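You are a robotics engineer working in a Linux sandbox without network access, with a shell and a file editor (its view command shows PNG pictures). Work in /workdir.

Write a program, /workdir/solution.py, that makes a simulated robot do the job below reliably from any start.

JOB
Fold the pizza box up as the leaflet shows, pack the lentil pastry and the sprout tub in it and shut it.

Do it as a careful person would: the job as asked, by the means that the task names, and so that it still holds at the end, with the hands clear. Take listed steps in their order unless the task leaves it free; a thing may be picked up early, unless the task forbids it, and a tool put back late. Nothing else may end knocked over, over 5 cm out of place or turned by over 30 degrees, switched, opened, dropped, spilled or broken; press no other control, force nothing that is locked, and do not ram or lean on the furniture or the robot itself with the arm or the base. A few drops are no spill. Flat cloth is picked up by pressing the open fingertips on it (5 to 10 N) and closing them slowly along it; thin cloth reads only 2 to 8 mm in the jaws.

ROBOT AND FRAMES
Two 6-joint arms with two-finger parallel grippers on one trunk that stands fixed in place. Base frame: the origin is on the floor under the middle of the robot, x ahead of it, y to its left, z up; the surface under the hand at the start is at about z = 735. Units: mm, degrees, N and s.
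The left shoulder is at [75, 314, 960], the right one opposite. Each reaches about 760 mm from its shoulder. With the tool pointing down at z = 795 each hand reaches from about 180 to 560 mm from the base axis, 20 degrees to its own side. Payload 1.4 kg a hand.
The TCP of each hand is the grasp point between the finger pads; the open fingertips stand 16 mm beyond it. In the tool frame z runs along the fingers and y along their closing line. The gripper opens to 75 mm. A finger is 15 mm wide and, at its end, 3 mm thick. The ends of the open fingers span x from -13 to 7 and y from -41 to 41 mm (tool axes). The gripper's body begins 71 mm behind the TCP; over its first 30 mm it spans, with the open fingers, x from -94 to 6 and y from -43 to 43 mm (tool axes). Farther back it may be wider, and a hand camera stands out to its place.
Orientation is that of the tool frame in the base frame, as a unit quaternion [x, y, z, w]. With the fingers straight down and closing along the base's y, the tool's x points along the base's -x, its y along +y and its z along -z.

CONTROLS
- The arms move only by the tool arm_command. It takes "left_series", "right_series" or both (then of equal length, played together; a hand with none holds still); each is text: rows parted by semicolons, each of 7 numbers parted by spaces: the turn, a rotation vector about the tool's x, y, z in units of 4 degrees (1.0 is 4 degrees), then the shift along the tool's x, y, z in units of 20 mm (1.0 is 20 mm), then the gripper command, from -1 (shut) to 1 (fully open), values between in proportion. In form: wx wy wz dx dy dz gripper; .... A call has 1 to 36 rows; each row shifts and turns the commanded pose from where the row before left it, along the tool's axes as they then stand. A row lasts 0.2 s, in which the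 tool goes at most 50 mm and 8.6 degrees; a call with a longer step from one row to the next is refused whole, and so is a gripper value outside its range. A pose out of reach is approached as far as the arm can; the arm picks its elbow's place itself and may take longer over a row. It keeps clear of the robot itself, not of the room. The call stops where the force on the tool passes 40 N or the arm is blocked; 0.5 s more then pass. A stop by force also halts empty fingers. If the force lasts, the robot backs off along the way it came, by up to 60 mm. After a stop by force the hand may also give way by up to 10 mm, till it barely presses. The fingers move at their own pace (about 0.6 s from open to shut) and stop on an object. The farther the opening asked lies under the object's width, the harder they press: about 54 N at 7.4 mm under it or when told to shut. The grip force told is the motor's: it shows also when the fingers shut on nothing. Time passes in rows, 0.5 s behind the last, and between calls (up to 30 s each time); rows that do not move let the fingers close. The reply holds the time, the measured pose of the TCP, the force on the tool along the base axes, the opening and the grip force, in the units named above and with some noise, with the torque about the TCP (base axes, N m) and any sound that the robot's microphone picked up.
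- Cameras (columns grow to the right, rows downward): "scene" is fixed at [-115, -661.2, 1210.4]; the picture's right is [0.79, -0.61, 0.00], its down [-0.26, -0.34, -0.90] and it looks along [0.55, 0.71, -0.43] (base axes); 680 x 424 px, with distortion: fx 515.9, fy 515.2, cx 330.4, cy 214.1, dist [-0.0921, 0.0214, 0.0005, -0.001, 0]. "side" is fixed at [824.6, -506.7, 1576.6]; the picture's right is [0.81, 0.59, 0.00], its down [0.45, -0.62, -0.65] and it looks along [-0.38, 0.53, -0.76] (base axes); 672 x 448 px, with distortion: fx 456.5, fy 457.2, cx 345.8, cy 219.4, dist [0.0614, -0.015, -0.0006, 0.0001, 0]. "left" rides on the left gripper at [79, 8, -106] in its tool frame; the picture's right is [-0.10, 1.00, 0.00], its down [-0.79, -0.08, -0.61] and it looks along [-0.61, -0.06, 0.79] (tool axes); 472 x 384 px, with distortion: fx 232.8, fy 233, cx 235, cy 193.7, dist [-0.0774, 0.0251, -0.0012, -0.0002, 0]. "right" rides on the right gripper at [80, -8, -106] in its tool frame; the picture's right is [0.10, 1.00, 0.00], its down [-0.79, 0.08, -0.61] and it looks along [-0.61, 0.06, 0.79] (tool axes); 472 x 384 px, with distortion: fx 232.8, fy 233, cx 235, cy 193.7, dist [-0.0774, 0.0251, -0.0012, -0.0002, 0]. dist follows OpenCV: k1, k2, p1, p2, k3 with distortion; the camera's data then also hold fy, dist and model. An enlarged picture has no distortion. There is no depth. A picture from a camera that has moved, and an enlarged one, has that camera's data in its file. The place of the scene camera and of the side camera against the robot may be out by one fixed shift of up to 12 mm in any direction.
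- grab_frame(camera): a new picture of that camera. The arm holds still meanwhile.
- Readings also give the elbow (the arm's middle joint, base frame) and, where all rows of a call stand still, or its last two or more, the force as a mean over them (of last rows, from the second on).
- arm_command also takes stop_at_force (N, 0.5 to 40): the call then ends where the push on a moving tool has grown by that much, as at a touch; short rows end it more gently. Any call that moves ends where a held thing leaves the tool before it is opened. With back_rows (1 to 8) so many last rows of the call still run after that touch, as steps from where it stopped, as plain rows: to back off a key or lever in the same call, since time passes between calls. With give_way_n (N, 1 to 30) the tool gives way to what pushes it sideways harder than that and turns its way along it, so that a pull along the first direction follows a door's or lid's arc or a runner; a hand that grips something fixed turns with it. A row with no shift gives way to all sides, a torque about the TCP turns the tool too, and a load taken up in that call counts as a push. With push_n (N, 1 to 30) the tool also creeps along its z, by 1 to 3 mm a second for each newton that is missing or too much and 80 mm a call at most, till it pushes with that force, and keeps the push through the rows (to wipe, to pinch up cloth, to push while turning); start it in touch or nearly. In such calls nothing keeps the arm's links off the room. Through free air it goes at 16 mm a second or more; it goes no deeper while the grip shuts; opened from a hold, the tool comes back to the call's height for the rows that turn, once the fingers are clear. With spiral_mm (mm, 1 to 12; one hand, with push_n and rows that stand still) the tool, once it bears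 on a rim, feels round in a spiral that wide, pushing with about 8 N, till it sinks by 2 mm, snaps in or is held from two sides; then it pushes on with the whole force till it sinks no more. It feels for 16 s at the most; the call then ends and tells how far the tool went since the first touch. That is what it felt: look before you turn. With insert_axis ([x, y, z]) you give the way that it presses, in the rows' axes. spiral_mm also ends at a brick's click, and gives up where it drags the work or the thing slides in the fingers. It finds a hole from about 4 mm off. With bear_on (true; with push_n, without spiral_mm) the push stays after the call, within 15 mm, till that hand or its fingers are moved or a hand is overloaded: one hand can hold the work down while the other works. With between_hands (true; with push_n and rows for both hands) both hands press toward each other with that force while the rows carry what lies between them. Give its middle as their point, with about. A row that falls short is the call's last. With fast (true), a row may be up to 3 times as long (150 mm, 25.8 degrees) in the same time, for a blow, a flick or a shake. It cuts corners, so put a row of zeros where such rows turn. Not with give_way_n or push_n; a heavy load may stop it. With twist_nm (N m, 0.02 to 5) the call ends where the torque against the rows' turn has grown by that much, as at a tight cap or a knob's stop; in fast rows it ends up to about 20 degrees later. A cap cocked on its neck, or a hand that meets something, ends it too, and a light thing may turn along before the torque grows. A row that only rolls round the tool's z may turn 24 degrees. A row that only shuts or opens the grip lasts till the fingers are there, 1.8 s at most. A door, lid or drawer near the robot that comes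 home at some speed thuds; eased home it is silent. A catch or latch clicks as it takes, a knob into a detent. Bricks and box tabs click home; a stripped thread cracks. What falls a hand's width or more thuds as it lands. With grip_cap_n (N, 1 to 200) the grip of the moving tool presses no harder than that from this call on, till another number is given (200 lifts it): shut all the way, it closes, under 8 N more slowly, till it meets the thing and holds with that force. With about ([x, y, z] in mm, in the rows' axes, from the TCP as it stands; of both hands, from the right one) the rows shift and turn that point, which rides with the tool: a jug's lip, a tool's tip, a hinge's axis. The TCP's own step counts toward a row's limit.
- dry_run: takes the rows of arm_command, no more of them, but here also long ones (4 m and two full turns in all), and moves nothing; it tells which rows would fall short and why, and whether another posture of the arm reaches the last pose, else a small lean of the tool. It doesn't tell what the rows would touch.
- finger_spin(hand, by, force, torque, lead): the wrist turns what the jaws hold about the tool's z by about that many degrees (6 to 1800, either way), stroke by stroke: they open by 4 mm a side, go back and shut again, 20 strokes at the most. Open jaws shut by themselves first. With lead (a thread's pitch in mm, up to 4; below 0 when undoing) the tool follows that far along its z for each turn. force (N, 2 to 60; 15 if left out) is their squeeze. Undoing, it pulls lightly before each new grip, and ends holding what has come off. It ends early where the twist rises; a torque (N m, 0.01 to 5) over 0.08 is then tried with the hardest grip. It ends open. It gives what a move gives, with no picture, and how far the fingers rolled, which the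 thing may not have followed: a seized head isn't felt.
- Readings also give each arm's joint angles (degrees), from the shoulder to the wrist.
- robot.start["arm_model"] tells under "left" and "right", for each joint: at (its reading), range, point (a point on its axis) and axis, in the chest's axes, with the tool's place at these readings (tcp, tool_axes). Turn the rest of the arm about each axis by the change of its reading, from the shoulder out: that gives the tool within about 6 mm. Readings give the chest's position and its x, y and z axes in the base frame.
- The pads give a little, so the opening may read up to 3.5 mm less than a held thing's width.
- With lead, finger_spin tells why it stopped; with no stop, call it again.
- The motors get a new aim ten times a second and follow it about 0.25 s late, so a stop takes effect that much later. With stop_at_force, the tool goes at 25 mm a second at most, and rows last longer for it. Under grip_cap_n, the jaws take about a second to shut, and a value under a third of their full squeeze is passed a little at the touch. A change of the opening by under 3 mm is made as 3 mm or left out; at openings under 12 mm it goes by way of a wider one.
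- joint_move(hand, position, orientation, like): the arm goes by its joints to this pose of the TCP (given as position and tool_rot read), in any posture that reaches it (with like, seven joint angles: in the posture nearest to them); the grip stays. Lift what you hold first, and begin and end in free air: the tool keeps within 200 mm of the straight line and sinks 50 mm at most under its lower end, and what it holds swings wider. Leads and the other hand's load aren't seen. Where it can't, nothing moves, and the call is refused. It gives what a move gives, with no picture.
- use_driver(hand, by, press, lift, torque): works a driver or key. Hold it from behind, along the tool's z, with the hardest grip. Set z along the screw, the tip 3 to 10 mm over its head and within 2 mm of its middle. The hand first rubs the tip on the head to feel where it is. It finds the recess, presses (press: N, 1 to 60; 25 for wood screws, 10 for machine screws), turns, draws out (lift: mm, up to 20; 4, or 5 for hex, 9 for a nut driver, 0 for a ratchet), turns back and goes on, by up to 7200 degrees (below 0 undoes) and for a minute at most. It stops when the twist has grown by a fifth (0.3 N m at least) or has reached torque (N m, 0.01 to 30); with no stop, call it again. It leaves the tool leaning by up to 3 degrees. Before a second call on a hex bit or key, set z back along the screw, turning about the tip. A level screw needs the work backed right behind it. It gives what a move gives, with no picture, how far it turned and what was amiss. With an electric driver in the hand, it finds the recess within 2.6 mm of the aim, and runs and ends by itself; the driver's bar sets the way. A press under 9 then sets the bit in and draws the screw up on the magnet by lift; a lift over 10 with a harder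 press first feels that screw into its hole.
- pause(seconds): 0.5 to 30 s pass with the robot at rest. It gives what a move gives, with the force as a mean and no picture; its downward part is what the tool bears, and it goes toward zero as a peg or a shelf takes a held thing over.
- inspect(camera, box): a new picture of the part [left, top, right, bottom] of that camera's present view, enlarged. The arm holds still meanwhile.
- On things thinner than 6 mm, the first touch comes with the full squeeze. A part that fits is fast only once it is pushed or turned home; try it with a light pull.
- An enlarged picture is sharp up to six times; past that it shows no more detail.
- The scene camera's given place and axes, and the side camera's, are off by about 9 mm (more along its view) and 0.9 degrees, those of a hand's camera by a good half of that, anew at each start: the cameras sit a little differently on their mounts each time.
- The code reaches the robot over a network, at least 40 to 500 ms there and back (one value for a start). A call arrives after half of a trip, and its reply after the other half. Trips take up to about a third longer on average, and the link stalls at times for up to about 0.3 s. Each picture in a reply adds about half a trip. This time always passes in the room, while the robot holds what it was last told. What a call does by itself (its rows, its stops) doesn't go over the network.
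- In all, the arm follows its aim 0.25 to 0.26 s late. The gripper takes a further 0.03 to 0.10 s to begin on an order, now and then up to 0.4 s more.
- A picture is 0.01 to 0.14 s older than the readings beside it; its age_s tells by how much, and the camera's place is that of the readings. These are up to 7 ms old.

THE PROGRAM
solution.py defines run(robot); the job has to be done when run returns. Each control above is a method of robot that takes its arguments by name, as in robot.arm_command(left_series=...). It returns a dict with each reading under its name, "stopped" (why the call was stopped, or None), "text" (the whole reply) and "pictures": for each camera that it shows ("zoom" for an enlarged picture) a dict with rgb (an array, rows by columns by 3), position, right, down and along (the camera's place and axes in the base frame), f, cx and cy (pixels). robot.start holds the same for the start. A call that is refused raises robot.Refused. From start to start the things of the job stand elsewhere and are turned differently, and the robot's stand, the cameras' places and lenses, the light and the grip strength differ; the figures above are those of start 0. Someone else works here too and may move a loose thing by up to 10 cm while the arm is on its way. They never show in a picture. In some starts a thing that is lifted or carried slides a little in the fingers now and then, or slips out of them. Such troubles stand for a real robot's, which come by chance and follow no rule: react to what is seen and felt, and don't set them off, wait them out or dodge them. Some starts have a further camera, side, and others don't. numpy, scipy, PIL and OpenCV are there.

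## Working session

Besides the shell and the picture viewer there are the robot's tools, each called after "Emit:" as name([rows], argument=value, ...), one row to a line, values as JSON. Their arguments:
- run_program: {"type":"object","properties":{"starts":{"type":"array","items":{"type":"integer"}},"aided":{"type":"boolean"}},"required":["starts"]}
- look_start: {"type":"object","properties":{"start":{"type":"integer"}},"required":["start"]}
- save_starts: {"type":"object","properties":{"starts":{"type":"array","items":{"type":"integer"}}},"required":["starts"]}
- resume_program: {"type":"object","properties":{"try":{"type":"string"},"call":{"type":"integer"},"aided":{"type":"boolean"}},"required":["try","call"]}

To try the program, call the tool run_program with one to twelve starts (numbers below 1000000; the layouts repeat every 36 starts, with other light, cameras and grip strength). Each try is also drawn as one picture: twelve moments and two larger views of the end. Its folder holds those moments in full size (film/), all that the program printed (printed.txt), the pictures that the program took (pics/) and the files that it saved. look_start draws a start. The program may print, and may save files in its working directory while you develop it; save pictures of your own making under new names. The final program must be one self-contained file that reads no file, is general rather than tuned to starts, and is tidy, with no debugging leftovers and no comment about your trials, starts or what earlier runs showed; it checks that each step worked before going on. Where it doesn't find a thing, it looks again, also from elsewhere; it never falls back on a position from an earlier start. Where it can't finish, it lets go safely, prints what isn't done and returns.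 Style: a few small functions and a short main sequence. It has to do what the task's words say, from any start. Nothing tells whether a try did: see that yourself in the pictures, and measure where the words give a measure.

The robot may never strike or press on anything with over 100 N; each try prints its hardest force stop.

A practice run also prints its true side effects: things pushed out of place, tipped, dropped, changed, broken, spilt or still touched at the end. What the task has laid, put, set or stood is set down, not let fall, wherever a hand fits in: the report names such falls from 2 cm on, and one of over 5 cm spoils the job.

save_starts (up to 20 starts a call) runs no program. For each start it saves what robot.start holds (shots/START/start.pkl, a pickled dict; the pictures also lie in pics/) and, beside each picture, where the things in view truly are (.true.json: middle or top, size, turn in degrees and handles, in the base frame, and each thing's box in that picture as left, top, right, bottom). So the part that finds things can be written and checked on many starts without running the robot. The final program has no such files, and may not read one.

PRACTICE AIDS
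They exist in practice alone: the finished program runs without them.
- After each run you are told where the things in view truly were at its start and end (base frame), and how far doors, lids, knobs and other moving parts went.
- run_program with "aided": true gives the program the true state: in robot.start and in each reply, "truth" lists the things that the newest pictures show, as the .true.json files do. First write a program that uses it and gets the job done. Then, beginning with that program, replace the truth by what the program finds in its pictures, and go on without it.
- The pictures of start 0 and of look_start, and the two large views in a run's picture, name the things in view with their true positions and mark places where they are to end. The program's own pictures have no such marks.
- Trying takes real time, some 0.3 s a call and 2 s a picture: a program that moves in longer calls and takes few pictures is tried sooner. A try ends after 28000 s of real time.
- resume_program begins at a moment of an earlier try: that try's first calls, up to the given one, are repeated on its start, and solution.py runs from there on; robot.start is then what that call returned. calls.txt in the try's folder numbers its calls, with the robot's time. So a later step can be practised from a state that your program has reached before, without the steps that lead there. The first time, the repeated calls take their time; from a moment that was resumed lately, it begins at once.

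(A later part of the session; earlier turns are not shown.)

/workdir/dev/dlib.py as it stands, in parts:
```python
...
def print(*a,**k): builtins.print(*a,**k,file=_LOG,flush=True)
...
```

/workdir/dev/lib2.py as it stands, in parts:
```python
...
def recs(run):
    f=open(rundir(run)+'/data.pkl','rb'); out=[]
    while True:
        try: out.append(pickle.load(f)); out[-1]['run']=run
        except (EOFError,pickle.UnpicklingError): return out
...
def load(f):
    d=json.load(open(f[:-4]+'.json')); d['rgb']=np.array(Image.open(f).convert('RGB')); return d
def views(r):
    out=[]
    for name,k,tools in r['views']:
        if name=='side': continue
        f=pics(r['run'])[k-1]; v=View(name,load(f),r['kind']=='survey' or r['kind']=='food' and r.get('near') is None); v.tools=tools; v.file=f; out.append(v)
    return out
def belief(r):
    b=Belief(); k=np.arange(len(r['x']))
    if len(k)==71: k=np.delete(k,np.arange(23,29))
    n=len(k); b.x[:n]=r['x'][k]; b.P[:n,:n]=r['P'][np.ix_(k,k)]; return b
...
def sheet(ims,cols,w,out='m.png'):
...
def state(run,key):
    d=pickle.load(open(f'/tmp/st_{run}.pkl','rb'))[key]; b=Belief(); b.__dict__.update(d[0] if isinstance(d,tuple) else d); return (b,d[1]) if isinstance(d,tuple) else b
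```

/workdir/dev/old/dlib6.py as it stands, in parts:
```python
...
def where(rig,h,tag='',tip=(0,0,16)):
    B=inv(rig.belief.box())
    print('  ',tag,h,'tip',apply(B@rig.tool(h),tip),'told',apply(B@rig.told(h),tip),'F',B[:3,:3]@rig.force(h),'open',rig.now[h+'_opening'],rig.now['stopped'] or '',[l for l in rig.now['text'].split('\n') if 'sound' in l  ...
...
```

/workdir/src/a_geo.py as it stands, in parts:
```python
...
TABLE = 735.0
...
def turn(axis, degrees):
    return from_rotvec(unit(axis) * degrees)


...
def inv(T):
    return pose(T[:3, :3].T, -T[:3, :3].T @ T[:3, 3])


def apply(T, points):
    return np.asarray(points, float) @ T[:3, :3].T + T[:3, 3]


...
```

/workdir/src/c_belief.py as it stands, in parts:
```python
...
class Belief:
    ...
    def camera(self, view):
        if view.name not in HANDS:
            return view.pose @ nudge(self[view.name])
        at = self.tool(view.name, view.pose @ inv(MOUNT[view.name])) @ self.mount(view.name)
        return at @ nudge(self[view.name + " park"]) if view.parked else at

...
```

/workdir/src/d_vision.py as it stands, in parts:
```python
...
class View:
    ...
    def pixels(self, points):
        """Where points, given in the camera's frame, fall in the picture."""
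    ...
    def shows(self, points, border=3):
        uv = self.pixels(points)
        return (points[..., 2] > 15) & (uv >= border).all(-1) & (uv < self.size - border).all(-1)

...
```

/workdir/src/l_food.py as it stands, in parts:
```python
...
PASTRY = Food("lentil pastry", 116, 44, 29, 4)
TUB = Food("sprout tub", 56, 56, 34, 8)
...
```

```bash
cd /workdir; cat src/k_lid.py src/l_food.py src/m_main.py
```

```text
# ---------------------------------------------------------------- the lid

def flap_grasp(rig, first, top, last, before=lambda grasp: []):
    def merit(choice):
        room = rig.room("right", before(choice[0]) + choice[0].sweep(first, top, last))
        return min(room, 8) + room / 30 - abs(choice[1]) / 10

    return max(((Grasp(rig.belief, "flap", (0, -330), 90 + slant, facing), slant)
                for slant in range(-30, 31, 15) for facing in (1, -1)), key=merit)[0]


def bend(rig, grasp, first, top, last, hold):
    """With the right hand on a panel, take the creases through these angles, hold at the top and let go."""
    rig.move("right", grasp.path(first, top, 18))
    rig.robot.pause(seconds=hold)
    rig.move("right", grasp.path(top, last, 9))
    rig.play({"right": [(grasp.pose(last), 20), (grasp.pose(last), 28), (grasp.pose(last, 80), 28)]})
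    rig.busy.remove("right")


def raise_lid(rig):
    """Tip the box up on its front edge so that the right hand gets at the flap, and stand the back wall up."""
    hold_front(rig, WORK)
    lifted, level = {"back": -4, "lid": -2, "flap": 12}, {"back": 22, "lid": 5, "flap": 5}
    top, last = {"back": 90, "lid": 14, "flap": 8}, {"back": 42, "lid": 8, "flap": 0}
    holder, box = rig.told("left"), rig.belief.box()

    def tipped(T, angle):
        return box @ about((0, END_Y + CARD / 2, 0), turn(X, -angle)) @ inv(box) @ T

    def approach(grasp):
        return [tipped(grasp.pose(lifted, back), 14) for back in (45, 0)]

    grasp = flap_grasp(rig, level, top, last, approach)
    rig.go("left", [tipped(holder, angle) for angle in (5, 10, 14)])
    try:
        rig.travel("right", approach(grasp), 70)
        pinch(rig, "right", rig.told("right"))
    except Trouble:
        rig.let_go("right")
        rig.move("left", [tipped(holder, angle) for angle in (10, 5, 0)])
        raise
    angles, path = np.linspace(12, 0, 7), grasp.path(lifted, level, 7)
    rig.play({"left": [(tipped(holder, angle), 0) for angle in angles],
              "right": [(tipped(T, angle), 0) for T, angle in zip(path, angles)]})
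    bend(rig, grasp, level, top, last, 4)
    return {"back": 29, "lid": 10}


def fold_wing(rig, side):
    """Turn the box so that the right hand can follow this wing all the way, and roll the wing well past square."""
    hold_front(rig, {NEAR: (445, 10, -13), FAR: (400, 10, -28)}[side])
    name, angles = SIDE[side] + " wing", rig.belief.angles()
    top = {name: 162, "back": {NEAR: 60, FAR: 85}[side] - angles["lid"]}
    last = {name: sprung_back(162), "back": 45}

    def plan(slant, ahead):
        grasp = Grasp(rig.belief, name, (side * 112, -276), 90 + side * slant, side)
        first = {name: angles[name] + ahead, "back": angles["back"] - 9 * way_of(ahead)[1]}
        return min(rig.room("right", grasp.sweep(first, top, last)), 10) - ahead / 15 - slant / 5, grasp, first

    _, grasp, first = max((plan(*choice) for choice in product((10, 15, 20), range(0, 61, 15))), key=lambda p: p[0])
    rig.travel("right", [grasp.pose(first, 60), grasp.pose(first)], 50)
    pinch(rig, "right", grasp.pose(first))
    bend(rig, grasp, first, top, last, 5)
    return {name: 91, "back": angles["back"], "lid": angles["lid"]}


def fold_flap(rig):
    hold_front(rig, rig.home)
    top, last = {"flap": 115, "back": 22, "lid": 10}, {"flap": sprung_back(115), "back": 29, "lid": 10}
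    grasp = flap_grasp(rig, {}, top, last)
    rig.travel("right", [grasp.pose({}, 60), grasp.pose({})], 50)
    pinch(rig, "right", grasp.pose({}))
    bend(rig, grasp, {}, top, last, 1)
    return {"flap": 58, "back": 29, "lid": 10}


def behind(stance, out, up):
    return stance.pose(50, (out, up), -FINGER)


def push_lid_over(rig):
    """Push the lid over with the right fingertips while the left ones keep the box from sliding."""
    back0, lid0 = rig.belief.angle("back"), rig.belief.angle("lid")
    keys = [(0, 0, 155, 42), (50, 10, 150, 45), (70, 12, 140, 50), (90, 14, 110, 55), (90, 28, 80, 55),
            (90, 42, 60, 55), (90, 54, 55, 55), (90, 62, 55, 55), (90, 62, 55, 55)]
    keys = [(max(back, back0), max(lid, lid0), *more) for back, lid, *more in keys]
    keys = [key for key in keys[:-4] if key[1] < 35] + keys[-4:]

    def touching(stance, back, lid, radius, angle, off=0):
        return stance.pose(angle, WALL * way_of(back) + outer_face(back + lid, radius, off), -FINGER)

    def approach(stance):
        return [touching(stance, back0, lid0, *keys[0][2:], 14) @ pose(p=-Z * back) for back in (50, 0)]

    def poses(stance):
        return approach(stance) + [touching(stance, *key) for key in keys] + [behind(stance, 2, 25)]

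    stance = best_stance(rig, "back", "right", poses, (-20, 0, 20), range(-30, 31, 10))
    stop = behind(Stance(rig.belief, "front", "left"), 2, 14)
    rig.travel("left", [stop @ pose(p=-Z * 30), stop], 0)
    rig.busy.add("left")
    rig.travel("right", approach(stance), 0)
    rig.busy.add("right")
    rig.lead("right", [(touching(stance, *key), 0) for key in keys], 2)
    rig.move("left", [stop @ pose(p=-Z * 40)])
    rig.busy.remove("left")
    survey(rig, {"back": 90, "lid": 59})
    return stance


def lid_slope(rig):
    return 180 - rig.belief.angle("back") - rig.belief.angle("lid")


def shut(rig):
    """Lower the lid under one left finger, push the flap in behind the front wall with the other, and press home."""
    if lid_slope(rig) > 30:
        back = push_lid_over(rig)
    else:
        back = best_stance(rig, "back", "right", lambda s: [behind(s, 2, 25)], (-20, 0, 20), range(-30, 31, 10))
        rig.travel("right", [behind(back, 40, 75)], 0)
        rig.busy.add("right")
    front, highest = Stance(rig.belief, "front", "left"), max(lid_slope(rig), 11)

    def on_lid(slope, ahead, depth=-CARD / 2):
        return (-2 * END_Y, WALL) + (LID + ahead) * way_of(slope) + depth * way_of(slope - 90)

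    def jaws(slope, ahead, depth, inner):
        return front.spanning(on_lid(min(slope, highest), ahead, depth), on_lid(min(slope, highest), inner))

    lowering = [front.pose(85, on_lid(slope, -25), -33) for slope in np.linspace(highest + 8, min(17, highest), 4)]
    rig.travel("left", lowering[:1], 66)
    rig.busy.add("left")
    rig.move("left", lowering[1:], step=10)
    rig.move("right", [shifted(rig.told("right"), Z * 15), behind(back, 25, 75), behind(back, 22, 30)], step=15)
    rig.lead("right", [(behind(back, out, 30), 0) for out in (8, 2.5, 1.5)], 1)
    tucking = [(17, 25, 20, -25), (17, 14, 25, -25), (17, 5, 27, -30), (17, -4, 27, -38), (17, -12, 27, -45),
               (17, -14, 27, -47), (14, -14, 27, -47), (11, -12, 26, -47), (9, -8, 21, -47), (7, -5, 16, -46),
               (5, -1, 10, -45), (3, 6, 0, -43), (0, 10, -12, -43), (-1, 10, -12, -43)]
    rig.lead("left", [jaws(*key) for key in tucking], 1)
    rig.robot.pause(seconds=5)
    rig.move("right", [behind(back, 30, 40)])
    return {"back": 88, "lid": 92, "flap": 88}


# ---------------------------------------------------------------- the food

Food = namedtuple("Food", "name length width height squeeze")
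PASTRY = Food("lentil pastry", 116, 44, 29, 4)
TUB = Food("sprout tub", 56, 56, 34, 8)


def food_grips(rig, food, place, goal):
    """The left hand's poses on a food that lies at these two (x, y, yaw), leaning alike."""
    def gripping(lean, x, y, yaw):
        if food is TUB:
            yaw = heading_of((x, y) - arm_base("left")[1][:2])
        both = [pose(turn(Z, yaw + flip) @ leaning("left", 0, lean), (x, y, TABLE + 22)) for flip in (0, 180)]
        return max(((rig.room("left", [T, shifted(T, Z * 65)]), T) for T in both), key=lambda pair: pair[0])

    def merit(lean):
        return min(8, gripping(lean, *place)[0], gripping(lean, *goal)[0]) - lean / 10

    lean = max(range(0, 36, 5), key=merit)
    return gripping(lean, *place)[1], gripping(lean, *goal)[1]


def move_food(rig, food, place, goal, floor, lift):
    """Carry a food from where it lies to the goal, `floor` above the table, and set it down."""
    rig.travel("left", [shifted(food_grips(rig, food, place, goal)[0], Z * 70)], OPEN)
    T, U = food_grips(rig, food, find_food(rig, food, place), goal)
    U = shifted(U, Z * (floor + 1))
    rig.go("left", [shifted(T, Z * 55)], food.width + 22)
    rig.go("left", [T], step=10)
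    rig.busy.add("left")
    rig.move("left", [T] * 9, 0, grip_cap_n=food.squeeze)
    width = rig.width("left")
    if abs(width - food.width) > 12:
        raise Trouble(f"the fingers did not get the {food.name}")
    try:
        for path, step in (([shifted(T, Z * lift)], 10), ([shifted(U, Z * lift)], 15), ([U], 6)):
            rig.go("left", path, step=step)
            if rig.width("left") < width - 12:
                raise Trouble(f"the {food.name} slipped out of the fingers")
    except Trouble:
        here = rig.tool("left")
        if rig.width("left") > width - 12:
            rig.move("left", [shifted(here, Z * (U - here)[2, 3])], step=5, stop_at_force=8)
        raise
    rig.let_go("left")


def clear_way(rig):
    """Move food that lies where the blank has to go farther to the left."""
    start = rig.belief.corners()
    limit = max(start[:, 1].max(), apply(on_table(*rig.home) @ inv(rig.belief.box()), start)[:, 1].max()) + 20
    for food in sorted((PASTRY, TUB), key=lambda food: -find_food(rig, food)[1]):
        for _ in range(4):
            x, y, yaw = find_food(rig, food)
            if y - food.length / 2 > limit:
                break
            attempt(rig, move_food, food, (x, y, yaw), (min(x, 540), limit + 25 + food.length / 2, 90), 0, 42)
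        else:
            raise Trouble(f"the {food.name} is still in the way")


def spine(rig, food, place):
    """Points along the middle of a food that lies at (x, y, yaw), in the box frame."""
    half = (food.length - food.width) / 2
    points = place[:2] + np.linspace(-half, half, 9)[:, None] * way_of(place[2])
    return apply(inv(rig.belief.box()), np.pad(points, ((0, 0), (0, 1))))[:, :2]


def in_tray(rig, food, place):
    return (np.abs(spine(rig, food, place)) + food.width / 2 < (SIDE_X + 6, END_Y + 6)).all()


def free_spot(rig, food):
    """Where in the tray a food goes: the pastry along the near wall, the tub well clear of it."""
    if food is PASTRY:
        return -36, -2
    pastry = spine(rig, PASTRY, find_food(rig, PASTRY))
    return max(product((34, 0, -34), (15, 34, -15, -34)),
               key=lambda spot: min(64, np.linalg.norm(pastry - spot, axis=1).min()))


def pack(rig, food):
    for _ in range(5):
        survey(rig)
        place = find_food(rig, food)
        if in_tray(rig, food, place):
            return
        goal = *apply(rig.belief.box(), (*free_spot(rig, food), 0))[:2], rig.belief["box"][2] + 90
        attempt(rig, move_food, food, place, goal, CARD, 62)
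    raise Trouble(f"the {food.name} is not in the box")


# ---------------------------------------------------------------- the job

def attempt(rig, action, *details):
    """Do an action and take the hands off, also where it goes wrong. Returns the creases it worked, or None."""
    try:
        return action(rig, *details) or {}
    except (Trouble, rig.robot.Refused) as trouble:
        print(f"{action.__name__}: {trouble}")
        rig.aim = {hand: tool_pose(rig.now, hand) for hand in HANDS}
    finally:
        for hand in HANDS:
            rig.let_go(hand)


def until(rig, wanted, tries, action, *details):
    """Repeat an action, with a look after each go, till the creases stand at least at the wanted angles."""
    def short():
        return max(angle - rig.belief.angle(name) for name, angle in wanted.items())

    for _ in range(tries):
        if short() <= 0:
            return
        survey(rig, attempt(rig, action, *details) or wanted)
    if short() > 9:
        raise Trouble(f"the {', '.join(wanted)} would not stay folded")


def get_ready(rig):
    find_box(rig)
    for hand in HANDS:
        calibrate(rig, hand)
    survey(rig)
    rig.home = max(WORK[0], table_edge(rig) + 80), *WORK[1:]
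    clear_way(rig)
    bring_blank(rig, rig.home)
    for hand in HANDS:
        calibrate(rig, hand)
    survey(rig)


def fold_sides(rig):
    for side, name in SIDE.items():
        until(rig, {name: 80}, 14, raise_wall, side)


def fold_all_ears(rig):
    for end in (BACK, FRONT):
        until(rig, {f"{name} {END[end]} ear": EAR_REST[end] - 10 for name in SIDE.values()}, 3, fold_ears, end)


def fold_front(rig):
    until(rig, {"front": 28}, 5, raise_front)
    until(rig, {"top": 42}, 3, crease_top)
    for _ in range(4):
        survey(rig, attempt(rig, roll_front) or {"front": 70, "top": 65, "inner": 60})
        if rig.clicks and rig.belief.angle("front") > 80:
            break
    else:
        raise Trouble("the tabs would not click home")
    survey(rig, attempt(rig, seat_tabs))


def fold_lid(rig):
    until(rig, {"back": 20}, 4, raise_lid)
    for side, name in SIDE.items():
        until(rig, {name + " wing": 86}, 3, fold_wing, side)
    until(rig, {"flap": 48}, 3, fold_flap)


def pack_food(rig):
    for food in (PASTRY, TUB):
        pack(rig, food)


def shut_box(rig):
    for _ in range(4):
        until(rig, {"flap": 48}, 3, fold_flap)
        survey(rig, attempt(rig, shut) or {"back": 60, "lid": 50, "flap": 50})
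        if rig.belief.angle("back") + rig.belief.angle("lid") > 176:
            return
    raise Trouble("the lid would not stay shut")


STEPS = [("bring the blank within reach", get_ready), ("fold the side walls up", fold_sides),
         ("fold the ears in", fold_all_ears), ("fold the front wall up and over", fold_front),
         ("fold the lid, its wings and its flap", fold_lid), ("pack the food", pack_food), ("shut the box", shut_box)]


def run(robot):
    rig = Rig(robot)
    for done, (_, step) in enumerate(STEPS):
        if all(attempt(rig, step) is None for _ in range(2)):
            print("Stopped. Not done: " + "; ".join(text for text, _ in STEPS[done:]) + ".")
            return
    print("The box is folded, packed and shut.")
```

```bash
cd /workdir; cat dev/dlib.py dev/aid.py dev/replay.py dev/lib2.py dev/go.sh dev/mk.sh dev/mock.py dev/st.py dev/log.sh dev/from.py
```

```text
# ---- development helpers
import pickle, builtins, time, base64, zlib
np.set_printoptions(precision=1,suppress=True,linewidth=200)
_LOG=open('log.txt','w')
def print(*a,**k): builtins.print(*a,**k,file=_LOG,flush=True)
NAMES={'pizza box right side':'near','pizza box left side':'far','pizza box right front ear':'near front ear','pizza box left front ear':'far front ear','pizza box right back ear':'near back ear','pizza box left back ear':'far back ear','pizza box front wall':'front','pizza box wall top':'top','pizza box inner wall':'inner','pizza box back wall':'back','pizza box lid':'lid','pizza box lid flap':'flap','pizza box right lid wing':'near wing','pizza box left lid wing':'far wing'}
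SHORT={k:''.join(w[0] for w in k.split()).upper() if ' ' in k else k for k in NAMES.values()}
CALL0=0; FIRST=0; LASTSTEP=9; AID=True
class Spy:
    def __init__(s,robot):
        s.r=robot; s.start=robot.start; s.Refused=robot.Refused; s.n=0; s.npic=0; s.f=open('spy.txt','w'); s.data=open('data.pkl','wb'); s.T={}; s.take(robot.start); s.last={}; s.tag=''
    def take(s,r): s.T.update({t['name']:t for t in r.get('truth') or []})
    def truth(s):
        b=s.T.get('pizza box')
        return b and np.array([b['centre'][0],b['centre'][1],(b['yaw']%360)-180]),{NAMES[k]:t['now'] for k,t in s.T.items() if k in NAMES}
    def __getattr__(s,name):
        def f(**kw):
            s.n+=1; r=getattr(s.r,name)(**kw); s.take(r); s.npic+=name in ('grab_frame','inspect')
            keep=[l for l in r['text'].split('\n') if l and not l.startswith(('chest','left_','right_','t:','left joints','right joints','stops so far'))]
            builtins.print(s.n+CALL0,s.tag,name,{k:(v.count(';')+1 if k.endswith('series') else v) for k,v in kw.items()},r.get('t'),[(h[0],r[h+'_position'],r[h+'_force'],r[h+'_opening']) for h in HANDS if h+'_series' in kw],keep if name not in ('grab_frame','inspect') else '',file=s.f,flush=True)
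            if name in ('arm_command','pause') and keep: print('  #',s.n+CALL0,' | '.join(keep).replace('the force on the tool passed its limit at','F').replace(' (the readings are from after the stop)','')[:130])
            return r
        return f
def fmt(v): return '['+','.join('%.0f'%x for x in v)+']'
def changes(rig):
    s=rig.robot; box,A=s.truth(); out=[]
    if box is None: return ''
    if np.abs(box-s.last.get('box',0)).max()>=2.5: out.append(fmt(box)); s.last['box']=box
    for k in CREASES:
        if k in A and abs(A[k]-s.last.get(k,0))>=2.5: out.append('%s:%.0f'%(SHORT[k],A[k])); s.last[k]=A[k]
    return ' '.join(out)
def record(rig,kind,views,**more):
    pickle.dump(dict(kind=kind,tag=rig.robot.tag,call=rig.robot.n+CALL0,x=rig.belief.x.copy(),P=rig.belief.P.astype('f4'),views=[(v.name,v.npic,v.tools) for v in views],truth=rig.robot.truth(),things={k:t for k,t in rig.robot.T.items() if not k.startswith('pizza')},**more),rig.robot.data); rig.robot.data.flush()
def _picture(self,camera,box=None,_old=Rig.picture):
    v=_old(self,camera,box); v.npic=self.robot.npic; v.tools={h:tool_pose(self.now,h) for h in HANDS}; return v
Rig.picture=_picture
def use_truth(rig):
    box,A=rig.robot.truth(); rig.belief.expect('box',box,[.5,.5,.4])
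    for k,v in A.items(): rig.belief.expect(k,v,.5)
def _attempt(rig,action,*d,_old=attempt):
    rig.robot.tag=action.__name__+''.join(' %s'%(x.name[-6:] if isinstance(x,Food) else x) for x in d[:1] if action is not drag); tag=rig.robot.tag; r=_old(rig,action,*d); rig.robot.tag=tag; return r
attempt=_attempt
def save(rig,name):
    lens={c:dict(position=v.pose[:3,3],right=v.pose[:3,0],down=v.pose[:3,1],along=v.pose[:3,2],f=v.focal[0],fy=v.focal[1],cx=v.centre[0],cy=v.centre[1],dist=v.dist,size=v.size) for c,v in rig.lenses.items()}
    extra={k:v for k,v in rig.__dict__.items() if k not in ('robot','now','belief','lenses')}
    pickle.dump((rig.belief.x,rig.belief.P,extra,lens,rig.robot.T,rig.robot.last),open(name+'.pkl','wb')); open('saved.txt','a').write(f'SAVED {name} call {rig.robot.n+CALL0}\n')
def begin(robot):
    rig=Rig(Spy(robot))
    if 'STATE' in globals():
        rig.belief.x,rig.belief.P,extra,lens,rig.robot.T,rig.robot.last=pickle.loads(zlib.decompress(base64.b64decode(STATE))); rig.__dict__.update(extra)
        rig.lenses={c:View(c,{**d,'rgb':np.zeros((d['size'][1],d['size'][0],3),np.uint8)}) for c,d in lens.items()}
    return rig
def run(robot):
    rig=begin(robot); t0=time.time()
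    try:
        for k,(_,step) in enumerate(STEPS):
            if FIRST<=k<=LASTSTEP: step(rig); save(rig,'s%d'%(k+1))
        print('DONE',rig.robot.n,'calls','t',rig.now['t'],'real %.0f'%(time.time()-t0))
    except Exception as e:
        if globals().get('MOCK'): raise
        import traceback; print('FAILED',repr(e),[f.name for f in traceback.extract_tb(e.__traceback__)][1:])
def find_box(rig): use_truth(rig)
def table_edge(rig): return min(314,rig.robot.truth()[0][0]-195)
def calibrate_fit(rig,h,tips,views):
    if globals().get('MOCK'): return
    b=rig.belief; record(rig,'cal',tips+views); use_truth(rig); ok=find_mount(b,h,tips); out=[]
    for v in views:
        b.expect(h+' slack',0,SLACK); res,i=fit_box(b,v,(40,30,24,24,16,12,8,5,3,3)); out.append('%d/%d'%((res<1.2).sum(),len(res)))
    b.expect(h+' slack',0,SLACK); print('cal',h,ok,*out,b[h+' joints'],b[h+' base'])
def refit(rig,views,expected):
    if globals().get('MOCK'):
        for k,v in expected.items(): rig.belief.expect(k,v,1)
        return
    record(rig,'survey',views,expected=expected); use_truth(rig); print(rig.robot.tag,changes(rig))
def find_food(rig,food,near=None):
    if near is None: rig.park('left')
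    v=rig.picture('left'); record(rig,'food',[v],food=food.name,near=near); t=rig.robot.T[food.name]
    if globals().get('MOCK'): return rig.__dict__.setdefault('mf',{}).get(food.name,(*t['centre'][:2],t['yaw']))
    return (*t['centre'][:2],t['yaw'])
def _mf(rig,food,place,goal,*a,_old=move_food):
    _old(rig,food,place,goal,*a)
    if globals().get('MOCK'): rig.mf[food.name]=goal
_mf.__name__='move_food'; move_food=_mf
import os; os.environ['OMP_NUM_THREADS']=os.environ['OPENBLAS_NUM_THREADS']='1'
from lib2 import *
import sys,time
cv2.setNumThreads(1)
def f0(v): return '['+','.join('%.0f'%x for x in v)+']'
def handerr(b,r):
    t=truthed(r); out=[]
    for h,y in (('left',90),('right',-30)):
        T=tip_at(leaning(h,0,8,8),(0,y,30)); rd=b.reading(h,b.box()@T)[0]
        out.append(apply(inv(t.box())@t.tool(h,rd),TIP)-apply(T,TIP))
    return np.array(out)
def replay(run,upto=999,verbose=False):
    R=recs(run); b=Belief(); b.expect('box',(450,-130,0),[200,200,30]); v=View('scene',load(rundir(run)+'/pics/000_scene.png'))
    locate(b,v,180,np.arange(-33,34,3)); b.expect('box',b['box'],[40,40,5]); b.expect('scene',0,SCENE)
    prev=None; fresh=False; msgs=[]; E=[]; t0=time.time(); states={}
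    for i,r in enumerate(R[:upto]):
        if r['kind']=='food': continue
        V=views(r); old=belief(r)
        if r['kind']=='cal':
            h=V[0].name; ok=find_mount(b,h,V[:3]); q=[align(b,v,72) for v in V[3:]]; fresh=True; msgs.append('cal %.2f'%min(q))
        elif fresh:
            q=[]
            for v in V: b.expect(v.parts[-1],0,PARK if v.parked and v.name in HANDS else SCENE); q.append(align(b,v,36))
            fresh=False; msgs.append('park %.2f'%min(q))
        else:
            if np.abs(old['box']-prev[0]).max()>1e-3: b.shift('box',old['box']+b['box']-prev[0],[4,4,2])
            X_=dict(r['expected']); tag=r['tag']
            if tag.startswith('raise_wall') and X_ and list(X_.values())[0]>70: w=list(X_)[0]; X_.update({f'{w} {e} ear':b.angle(f'{w} {e} ear') for e in ('front','back')})
            if tag=='raise_lid': X_={'back':35,'lid':1}; b.shift('flap',-4,2)
            if tag=='fold_flap' and X_: X_={'flap':62,'back':b.angle('back')}
            if tag.startswith('fold_wing') and X_: X_.update(back=b.angle('back')); X_.pop('lid',0)
            if tag=='roll_front' and X_['front']==90:
                for k in b.loose-{'front'}: b.expect(k,{'top':81,'inner':98}.get(k,90),1)
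                X_={'front':90}
            elif tag=='roll_front' or X_.get('lid')==50: X_={**{k:b.angle(k) for k in b.loose},**(X_ if tag!='shut' else dict(back=88,lid=92,flap=88))}
            if tag=='raise_lid' and 'front' in b.loose:
                for k in b.loose: b.expect(k,r['truth'][1].get(k,90),.05)
                b.loose=set()
            states[i]=(copy.deepcopy(b),X_)
            b,q=refit(b,V,X_); e=handerr(b,r); E.append(e)
            bad=['%s %.0f/%.0f'%(SHORT[k],b.angle(k),a) for k,a in r['truth'][1].items() if abs(b.angle(k)-a)>(5 if k not in('top','inner','flap') and 'ear' not in k else 12)]
            bad=[x for x in bad if not(x.startswith(('top','inner')) and 'front' not in b.loose)]
            if bad or np.abs(e).max()>4.5 or q<.6 or verbose: msgs.append('%d %s q%.2f %s %s'%(i,r['tag'][:3]+r['tag'][5:9]+r['tag'][-2:],q,f0(e[0])+f0(e[1]) if np.abs(e).max()>4.5 else '',' '.join(bad)))
        states['a%d'%i]=copy.deepcopy(b); prev=r['truth']
    E=np.array(E); pickle.dump({k:(v[0].__dict__,v[1]) if isinstance(v,tuple) else v.__dict__ for k,v in states.items()},open(f'/tmp/st_{run}.pkl','wb'))
    return run+' %.0fs rms %s\n  '%(time.time()-t0,np.sqrt((E**2).mean(0)).round(1).ravel() if len(E) else '')+' | '.join(msgs)
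if __name__=='__main__':
    from multiprocessing import Pool
    runs=sys.argv[1:] or ['068_start7','068_start13','068_start14','068_start27','068_start31','068_start9']
    with Pool(2) as p:
        for s in p.imap(replay,runs): print(s,flush=True)
import pickle,re,json,glob,os,numpy as np
from PIL import Image
exec(''.join(open(f).read() for f in sorted(glob.glob('/workdir/src/[a-y]_*.py'))))
np.set_printoptions(precision=1,suppress=True,linewidth=200)
SHORT={k:''.join(w[0] for w in k.split()).upper() if ' ' in k else k for k in CREASES}
def rundir(run): return glob.glob(f'/workdir/runs/{run}*')[0]
def recs(run):
    f=open(rundir(run)+'/data.pkl','rb'); out=[]
    while True:
        try: out.append(pickle.load(f)); out[-1]['run']=run
        except (EOFError,pickle.UnpicklingError): return out
_P={}
def pics(run):
    if run not in _P: _P[run]=sorted((f for f in glob.glob(rundir(run)+'/pics/*.png') if not os.path.basename(f).startswith('000_')),key=lambda f:int(os.path.basename(f).split('_')[0]))
    return _P[run]
def load(f):
    d=json.load(open(f[:-4]+'.json')); d['rgb']=np.array(Image.open(f).convert('RGB')); return d
def views(r):
    out=[]
    for name,k,tools in r['views']:
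        if name=='side': continue
        f=pics(r['run'])[k-1]; v=View(name,load(f),r['kind']=='survey' or r['kind']=='food' and r.get('near') is None); v.tools=tools; v.file=f; out.append(v)
    return out
def belief(r):
    b=Belief(); k=np.arange(len(r['x']))
    if len(k)==71: k=np.delete(k,np.arange(23,29))
    n=len(k); b.x[:n]=r['x'][k]; b.P[:n,:n]=r['P'][np.ix_(k,k)]; return b
def truthed(r):
    b=belief(r); b.expect('box',r['truth'][0],[.5,.5,.4])
    for k,v in r['truth'][1].items(): b.expect(k,v,.5)
    return b
def sheet(ims,cols,w,out='m.png'):
    ims=[Image.fromarray(np.uint8(np.clip(i,0,255))) for i in ims]
    ims=[i.resize((int(i.width*min(w/i.width,w*.8/i.height)),int(i.height*min(w/i.width,w*.8/i.height))),Image.LANCZOS) for i in ims]
    rows=[ims[k:k+cols] for k in range(0,len(ims),cols)]; H=[max(i.height for i in r) for r in rows]
    W=Image.new('RGB',(w*cols,sum(H)))
    for j,r in enumerate(rows):
        for k,i in enumerate(r): W.paste(i,(w*k,sum(H[:j])))
    W.save('/workdir/dev/'+out)

def draw(b,v,col=None):
    e=Edges(v,seen_by(b,v),b.angles()); im=np.uint8(np.clip(v.rgb,0,255)).copy(); im=cv2.resize(im,None,fx=2,fy=2); s=e.steps(1.5)[1].max(1)
    for p,q,g in zip(e.uv,s,e.sign): cv2.circle(im,tuple(np.round((p+.25)*2).astype(int)),2,(0,0,255) if np.isnan(q) else (255,0,0) if q<.12 else (0,200,0) if g>0 else (0,255,255),-1)
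    return im
def qual(b,v): 
    a=judge(b,[v])(b.angles()); return '%d/%d'%(a.sum(),len(a))
def state(run,key):
    d=pickle.load(open(f'/tmp/st_{run}.pkl','rb'))[key]; b=Belief(); b.__dict__.update(d[0] if isinstance(d,tuple) else d); return (b,d[1]) if isinstance(d,tuple) else b
#!/bin/bash
# go.sh START files... : build and check in the mock
cd /workdir; n=$1; shift; dev/mk.sh "$@" && python3 dev/mock.py $n 2>&1 | tail -4
#!/bin/bash
cd /workdir; cat src/[a-y]_*.py dev/dlib.py "$@" > solution.py; python3 -m py_compile solution.py
"""kinematic mock: python3 dev/mock.py START  (runs solution.py; pictures are blank)"""
import sys,os,pickle,json,glob,runpy,numpy as np
from scipy.spatial.transform import Rotation as Rot
class Mock:
    class Refused(Exception): pass
    def __init__(s,n,G,start=None):
        s.G=G; s.start=start or pickle.load(open(f'/workdir/shots/{n}/start.pkl','rb'))
        if start is None: s.start['truth']=[t for f in glob.glob(f'/workdir/shots/{n}/pics/*.true.json') for t in json.load(open(f))['things']]
        s.first=pickle.load(open(f'/workdir/shots/{n}/start.pkl','rb'))
        s.T={h:G['tool_pose'](s.start,h) for h in ('left','right')}; s.o={h:75. for h in s.T}; s.n=0; s.t=0; s.trace=[]; s.rooms={}
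    def reply(s):
        import inspect; r=dict(stopped=None,text='click' if 'roll_front' in [f.function for f in inspect.stack(0)] and s.o['left']<1 else '',pictures={},t=s.t,truth=[])
        for h,T in s.T.items():
            r[h+'_position']=T[:3,3].tolist(); r[h+'_tool_rot']=Rot.from_matrix(T[:3,:3]).as_quat().tolist(); r[h+'_force']=[0,0,0]; r[h+'_moment']=[0,0,0]; r[h+'_opening']=s.width(h); r[h+'_grasp_force']=0
        return r
    def width(s,h):
        import inspect
        names=[f.function for f in inspect.stack(0)]
        if 'move_food' in names and s.o[h]<1: return 48
        if 'hold_front' in names and s.o[h]<1: return 8.6
        if 'raise_wall' in names and s.o[h]<74: return s.o[h]+9
        return max(s.o[h],2.2 if 'pinch' in names else 0)
    def arm_command(s,left_series=None,right_series=None,**kw):
        s.n+=1
        S={h:[list(map(float,r.split())) for r in t.split(';')] for h,t in (('left',left_series),('right',right_series)) if t}
        assert len({len(v) for v in S.values()})==1
        n=len(list(S.values())[0]); assert n<=36; s.t+=n*.2+.7
        for i in range(n):
            for h,R in S.items():
                r=np.array(R[i]); assert abs(r[6])<=1 and np.linalg.norm(r[:3])*4<=8.6 and np.linalg.norm(r[3:6])*20<=50,r
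                s.T[h]=s.T[h]@s.G['pose'](s.G['from_rotvec'](r[:3]*4),r[3:6]*20); s.o[h]=(r[6]+1)*37.5
            s.trace.append((s.n,dict(s.T),dict(s.o)))
        import inspect
        who=[f.function for f in inspect.stack(0) if f.filename.endswith('solution.py')]
        who=next((w for w in who if w not in ('f','play','move','go','lead','travel','bear_down','pinch','bend','__init__')),'')
        for h in S:
            room=min(s.G['arm_joints'](h,T[h])[1] for _,T,_ in s.trace[-n:]); s.rooms[who,h[0]]=min(s.rooms.get((who,h[0]),99),room)
        return s.reply()
    def dry_run(s,**kw): s.n+=1; return dict(text='every row is in reach',stopped=None)
    def pause(s,seconds): s.n+=1; s.t+=seconds; return s.reply()
    def pic(s,c):
        p=dict(s.first['pictures'][c]); p['rgb']=np.full_like(p['rgb'],128)
        if c in s.T:
            C=s.T[c]@s.G['MOUNT'][c]; p.update(position=C[:3,3],right=C[:3,0],down=C[:3,1],along=C[:3,2])
        return p
    def grab_frame(s,camera): s.n+=1; return dict(pictures={camera:s.pic(camera)},text='',stopped=None,truth=[])
    def inspect(s,camera,box): s.n+=1; return dict(pictures={'zoom':s.pic(camera)},text='',stopped=None,truth=[])
if __name__=='__main__':
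    os.makedirs('/tmp/mock',exist_ok=True); os.chdir('/tmp/mock')
    G=runpy.run_path('/workdir/solution.py'); G['run'].__globals__['MOCK']=True
    m=Mock(int(sys.argv[1]),G)
    if 'STATE' in G:
        import zlib,base64
        m.start['truth']=[]; ex=pickle.loads(zlib.decompress(base64.b64decode(G['STATE'])))[2]; m.T=dict(ex['aim']); m.o=dict(ex['opening']); m.start.update({k:v for k,v in m.reply().items() if k not in('truth','pictures')})
    if 1: G['run'](m); print('mock ok',m.n,'calls',round(m.t),'s',{f'{w}/{h}':round(r) for (w,h),r in m.rooms.items() if r<6})
"""st.py RUN NAME : write dev/state.py holding the saved belief, print the call number"""
import sys,re,base64,zlib,glob
run=glob.glob(f'/workdir/runs/{sys.argv[1]}*')[0]
n=re.findall(rf'SAVED {sys.argv[2]} call (\d+)',open(run+'/saved.txt').read())[-1]
open('/workdir/dev/state.py','w').write(f"STATE={base64.b64encode(zlib.compress(open(f'{run}/{sys.argv[2]}.pkl','rb').read()))!r}\nCALL0={n}\n"); print(run,'call',n)
#!/bin/bash
cd /workdir; for d in $(ls -d runs/* | tail -${1:-1}); do echo "== $d"; sed "s/'//g; s/; the commanded pose.*//; s/out of reach, approached as far as the arm can/OOR/" $d/log.txt | tr -s ' ' | sed 's/\[ /[/g' | cut -c1-${2:-160} | grep -v '^- *$' | tr '\n' '|' | sed 's/ *|/ | /g'; echo; done
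FIRST=6
PEEK=('s','left','front')
def _t(rig):
    survey(rig,attempt(rig,seat_tabs)); shut_box(rig)
STEPS[6]=('x',_t)
```

```bash
cd /workdir/dev; cat > f1.py <<'E'
from lib2 import *
ims=[]
for run in ['068_start7','068_start13','068_start14','068_start27','068_start31','068_start9']:
    R=[r for r in recs(run) if r['kind']=='food']
    print(run,[(r['food'][:1],r['near'] is not None,r['tag'][:6]) for r in R])
    for r in [R[0]]+[r for r in R if r['near'] is not None][:1]+R[-1:]:
        ims.append(views(r)[0].rgb)
sheet(ims,6,320)
E
python3 f1.py; ls shots/0/pics ../shots/0/pics 2>/dev/null; python3 -c "
import json;d=json.load(open('/workdir/shots/0/pics/000_left.true.json'))
for t in d['things']:
    if 'pizza' not in t['name']: print(t)"
```

```text
068_start7 [('l', False, '-'), ('s', False, '-'), ('l', False, '-'), ('l', True, 'move_f'), ('l', False, 'move_f'), ('s', False, 'move_f'), ('s', True, 'move_f'), ('s', False, 'move_f'), ('l', False, '-'), ('l', True, 'move_f'), ('l', False, '-'), ('s', False, '-'), ('l', False, '-'), ('s', True, 'move_f'), ('s', False, '-')]
068_start13 [('l', False, '-'), ('s', False, '-'), ('s', False, '-'), ('s', True, 'move_f'), ('s', False, 'move_f'), ('l', False, 'move_f'), ('l', True, 'move_f'), ('l', False, 'move_f'), ('l', False, '-'), ('l', True, 'move_f'), ('l', False, '-'), ('l', True, 'move_f'), ('l', False, '-'), ('s', False, '-'), ('l', False, '-'), ('s', True, 'move_f'), ('s', False, '-')]
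068_start14 [('l', False, '-'), ('s', False, '-'), ('l', False, '-'), ('s', False, '-'), ('s', True, 'move_f'), ('s', False, 'move_f')]
068_start27 [('l', False, '-'), ('s', False, '-'), ('l', False, '-'), ('s', False, '-'), ('l', False, '-'), ('l', True, 'move_f'), ('l', False, '-'), ('s', False, '-'), ('l', False, '-'), ('s', True, 'move_f'), ('s', False, '-')]
068_start31 [('l', False, '-'), ('s', False, '-'), ('s', False, '-'), ('s', True, 'move_f'), ('s', False, 'move_f'), ('l', False, 'move_f'), ('l', True, 'move_f'), ('l', False, 'move_f'), ('l', False, '-'), ('l', True, 'move_f'), ('l', False, '-'), ('s', False, '-'), ('l', False, '-'), ('s', True, 'move_f'), ('s', False, '-')]
068_start9 [('l', False, '-'), ('s', False, '-'), ('l', False, '-'), ('l', True, 'move_f'), ('l', False, 'move_f'), ('s', False, 'move_f'), ('s', True, 'move_f'), ('s', False, 'move_f'), ('l', False, '-'), ('l', True, 'move_f'), ('l', False, '-'), ('s', False, '-'), ('l', False, '-'), ('s', True, 'move_f'), ('s', False, '-')]
../shots/0/pics:
000_left.json
000_left.png
000_left.true.json
000_right.json
000_right.png
000_right.true.json
000_scene.json
000_scene.png
000_scene.true.json
000_side.json
000_side.png
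000_side.true.json
{'name': 'lentil pastry', 'centre': [396.0, 270.0, 749.0], 'size': [116.0, 44.0, 29.0], 'yaw': -57.0, 'tilt': 0, 'foot_top_z': [735.0, 764.0], 'box': [98, 174, 147, 217]}
{'name': 'sprout tub', 'centre': [543.0, 249.0, 752.0], 'size': [56.0, 56.0, 34.0], 'yaw': -99.0, 'tilt': 0, 'foot_top_z': [735.0, 769.0]}
```

View /workdir/dev/m.png

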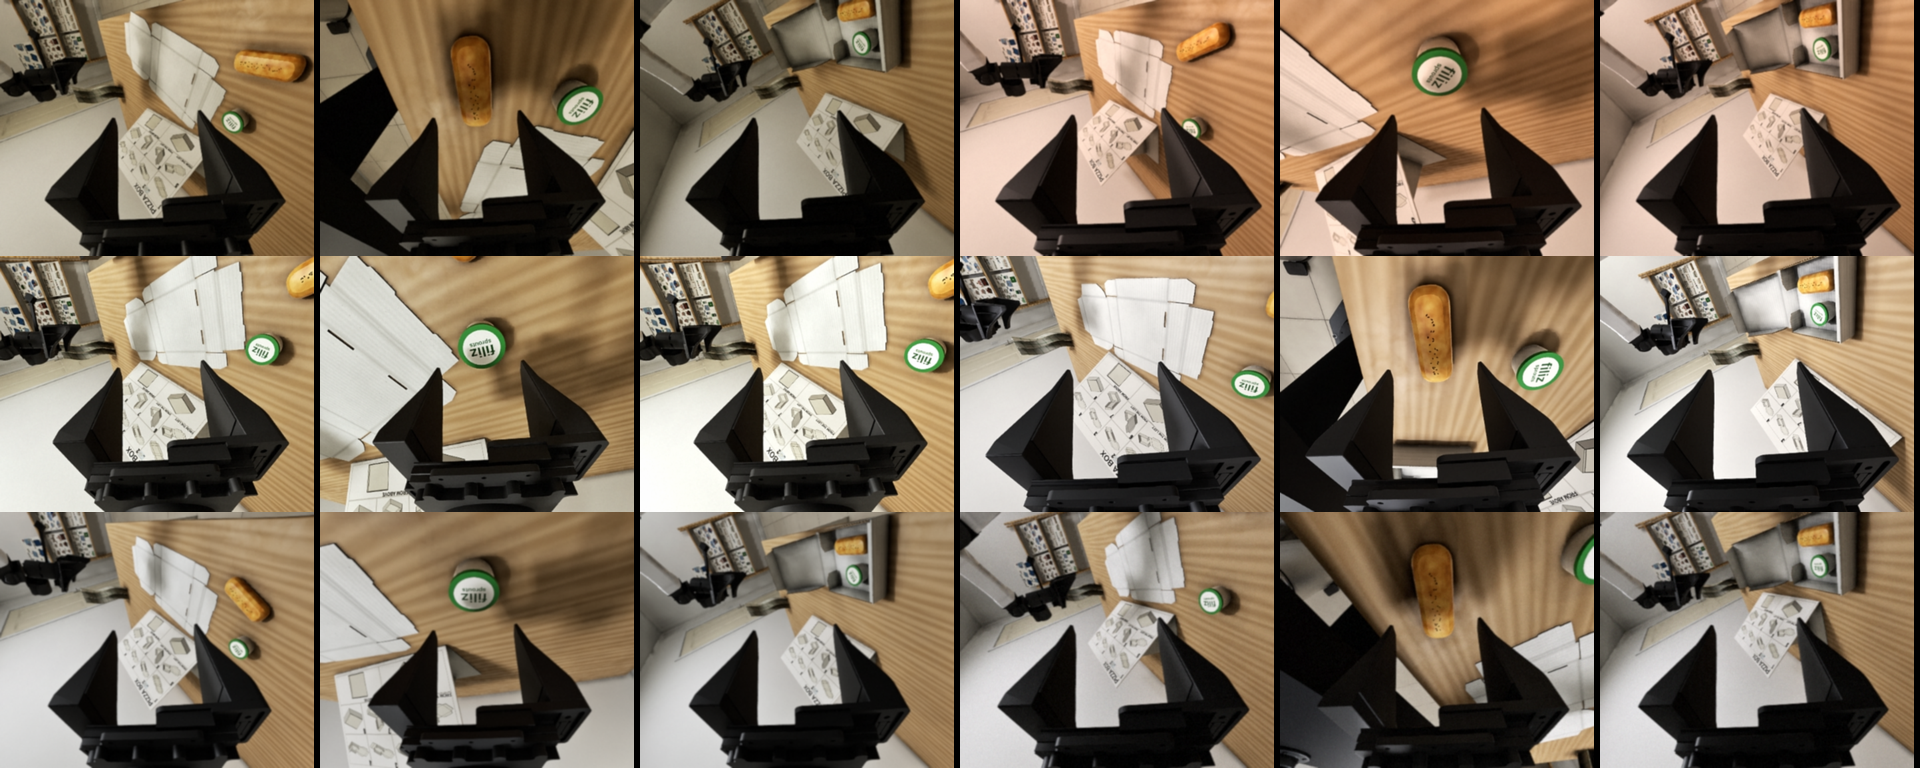

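```bash
cd /workdir/dev; cat > f2.py <<'E'
from lib2 import *
import time,sys
MAP = np.stack(np.meshgrid(np.arange(140.0, 760, 2), np.arange(-300.0, 560, 2), [TABLE], indexing="ij"), -1)[:, :, 0]

def from_above(belief, view, height):
    spots = apply(inv(belief.camera(view)), MAP + Z * height)
    colours = view.colours(view.pixels(spots))
    return np.where((view.shows(spots) & (colours.max(-1) > 35))[..., None], colours + 12, np.nan).transpose(2, 0, 1)

def stencil(food, yaw, bands):
    along, across = np.tensordot(turn(Z, -yaw)[:2, :2], np.mgrid[-80:81:2, -80:81:2], 1)
    out = np.hypot(np.maximum(np.abs(along) - (food.length - food.width) / 2, 0), across) - food.width / 2
    masks = [(out > low) & (out <= high) for low, high in bands]
    return masks[0] / masks[0].sum() - sum(m / m.sum() for m in masks[1:]) / len(masks[1:])

def spot(belief, view, food):
    if food is TUB:
        red, green, blue = from_above(belief, view, food.height)
        tint, yaws, bands = (np.log(green / np.maximum(red, blue)) - 0.03) / 0.2, [0], ((-5, 0), (3, 12), (-30, -9))
    else:
        red, green, blue = from_above(belief, view, food.height * 0.55)
        orange = np.log(red / blue)
        tint, yaws, bands = (orange - np.nanpercentile(orange, 70) - 0.1) / 0.3, np.arange(-90, 90, 3), ((-30, 0), (2, 16))
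    tint = np.clip(np.nan_to_num(tint), 0, 1)
    scores = np.array([cv2.filter2D(tint, -1, stencil(food, yaw, bands)) for yaw in yaws])
    k, i, j = np.unravel_index(scores.argmax(), scores.shape)
    return scores.max(), (*MAP[i, j, :2], yaws[k]), tint
def err(p,t,food): return np.array([p[0]-t['centre'][0],p[1]-t['centre'][1],0 if food is TUB else (p[2]-t['yaw']+90)%180-90])
if __name__=='__main__':
  for run in ['068_start7','068_start13','068_start14','068_start27','068_start31','068_start9']:
    R=recs(run); out=[]; last=None; S=pickle.load(open(f'/tmp/st_{run}.pkl','rb')); t0=time.time()
    for i,r in enumerate(R):
        if r['kind']!='food': last=i; continue
        food=TUB if 'tub' in r['food'] else PASTRY
        b=state(run,'a%d'%last); v=views(r)[0]; s,p,_=spot(b,v,food)
        out.append('%s%s %.2f %s'%(food.name[0],'N' if r['near'] is not None else '',s,','.join('%.0f'%e for e in err(p,r['things'][food.name],food))))
    print(run,'%.1fs'%(time.time()-t0),' | '.join(out))
E
python3 f2.py; for s in 7 13 19 27 31 9 14; do python3 -c "
import json;d=json.load(open('/workdir/shots/$s/pics/000_scene.true.json'))
print($s,[t['centre'] for t in d['things'] if t['name']=='pizza box'])"; done
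```

```text
068_start7 3.6s l 0.75 -8,-2,0 | s 0.82 -9,-2,0 | l 0.75 -8,-2,0 | lN 0.83 -6,2,3 | l 0.25 25,-36,-77 | s 0.81 -7,-2,0 | sN 0.90 -7,0,0 | s 0.94 -8,-5,0 | l 0.09 333,-154,-80 | lN 0.82 -7,0,4 | l 0.68 -3,-11,-3 | s 0.00 -374,-511,0 | l 0.68 -3,-13,-6 | sN 0.90 -8,-1,0 | s 0.85 -2,-5,0
068_start13 4.2s l 0.71 -6,1,-3 | s 0.48 -7,-2,0 | s 0.48 -7,-2,0 | sN 0.83 -7,2,0 | s 0.81 -7,-2,0 | l 0.72 -4,3,-3 | lN 0.89 -4,1,-3 | l 0.08 400,-283,88 | l 0.10 38,-181,88 | lN 0.77 -8,5,-2 | l 0.09 108,-232,88 | lN 0.74 -10,4,4 | l 0.75 -2,-7,3 | s 0.00 -416,-528,0 | l 0.75 -4,-7,-3 | sN 0.82 -10,2,0 | s 0.67 -1,-2,0
068_start14 0.9s l 0.35 -30,-451,41 | s 0.93 -9,9,0 | l 0.33 -30,-453,41 | s 0.93 -9,9,0 | sN 0.90 -9,11,0 | s 0.94 -8,11,0
068_start27 2.4s l 0.58 385,100,84 | s 0.95 -13,0,0 | l 0.60 383,100,87 | s 0.95 -13,0,0 | l 0.11 381,-76,78 | lN 0.85 -11,6,0 | l 0.77 -10,-7,3 | s 0.00 -361,-564,0 | l 0.74 -10,-7,3 | sN 0.84 -15,0,0 | s 0.93 -8,-4,0
068_start31 3.1s l 0.75 -9,0,2 | s 0.70 -8,-3,0 | s 0.70 -8,-3,0 | sN 0.86 -8,1,0 | s 0.89 -8,-1,0 | l 0.76 -7,2,2 | lN 0.93 -7,-4,-1 | l 0.46 -7,-25,0 | l 0.05 -37,-183,87 | lN 0.81 -7,7,3 | l 0.71 -5,-10,1 | s 0.50 -8,1,0 | l 0.71 -5,-10,1 | sN 0.86 -12,3,0 | s 0.81 -5,-4,0
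068_start9 3.2s l 0.06 153,31,82 | s 0.90 -4,2,0 | l 0.06 185,13,82 | lN 0.79 -3,5,1 | l 0.05 184,-140,63 | s 0.89 -4,4,0 | sN 0.87 -6,6,0 | s 0.00 -308,-513,0 | l 0.05 122,-174,87 | lN 0.79 -4,10,-3 | l 0.77 0,-3,-2 | s 0.00 -308,-513,0 | l 0.77 0,-3,-2 | sN 0.83 -6,7,0 | s 0.83 2,3,0
7 [[469.0, -141.0, 736.0]]
13 [[473.0, -244.0, 736.0]]
19 [[367.0, -239.0, 736.0]]
27 [[489.0, -32.0, 736.0]]
31 [[528.0, -180.0, 736.0]]
9 [[395.0, -236.0, 736.0]]
14 [[383.0, -71.0, 736.0]]
```

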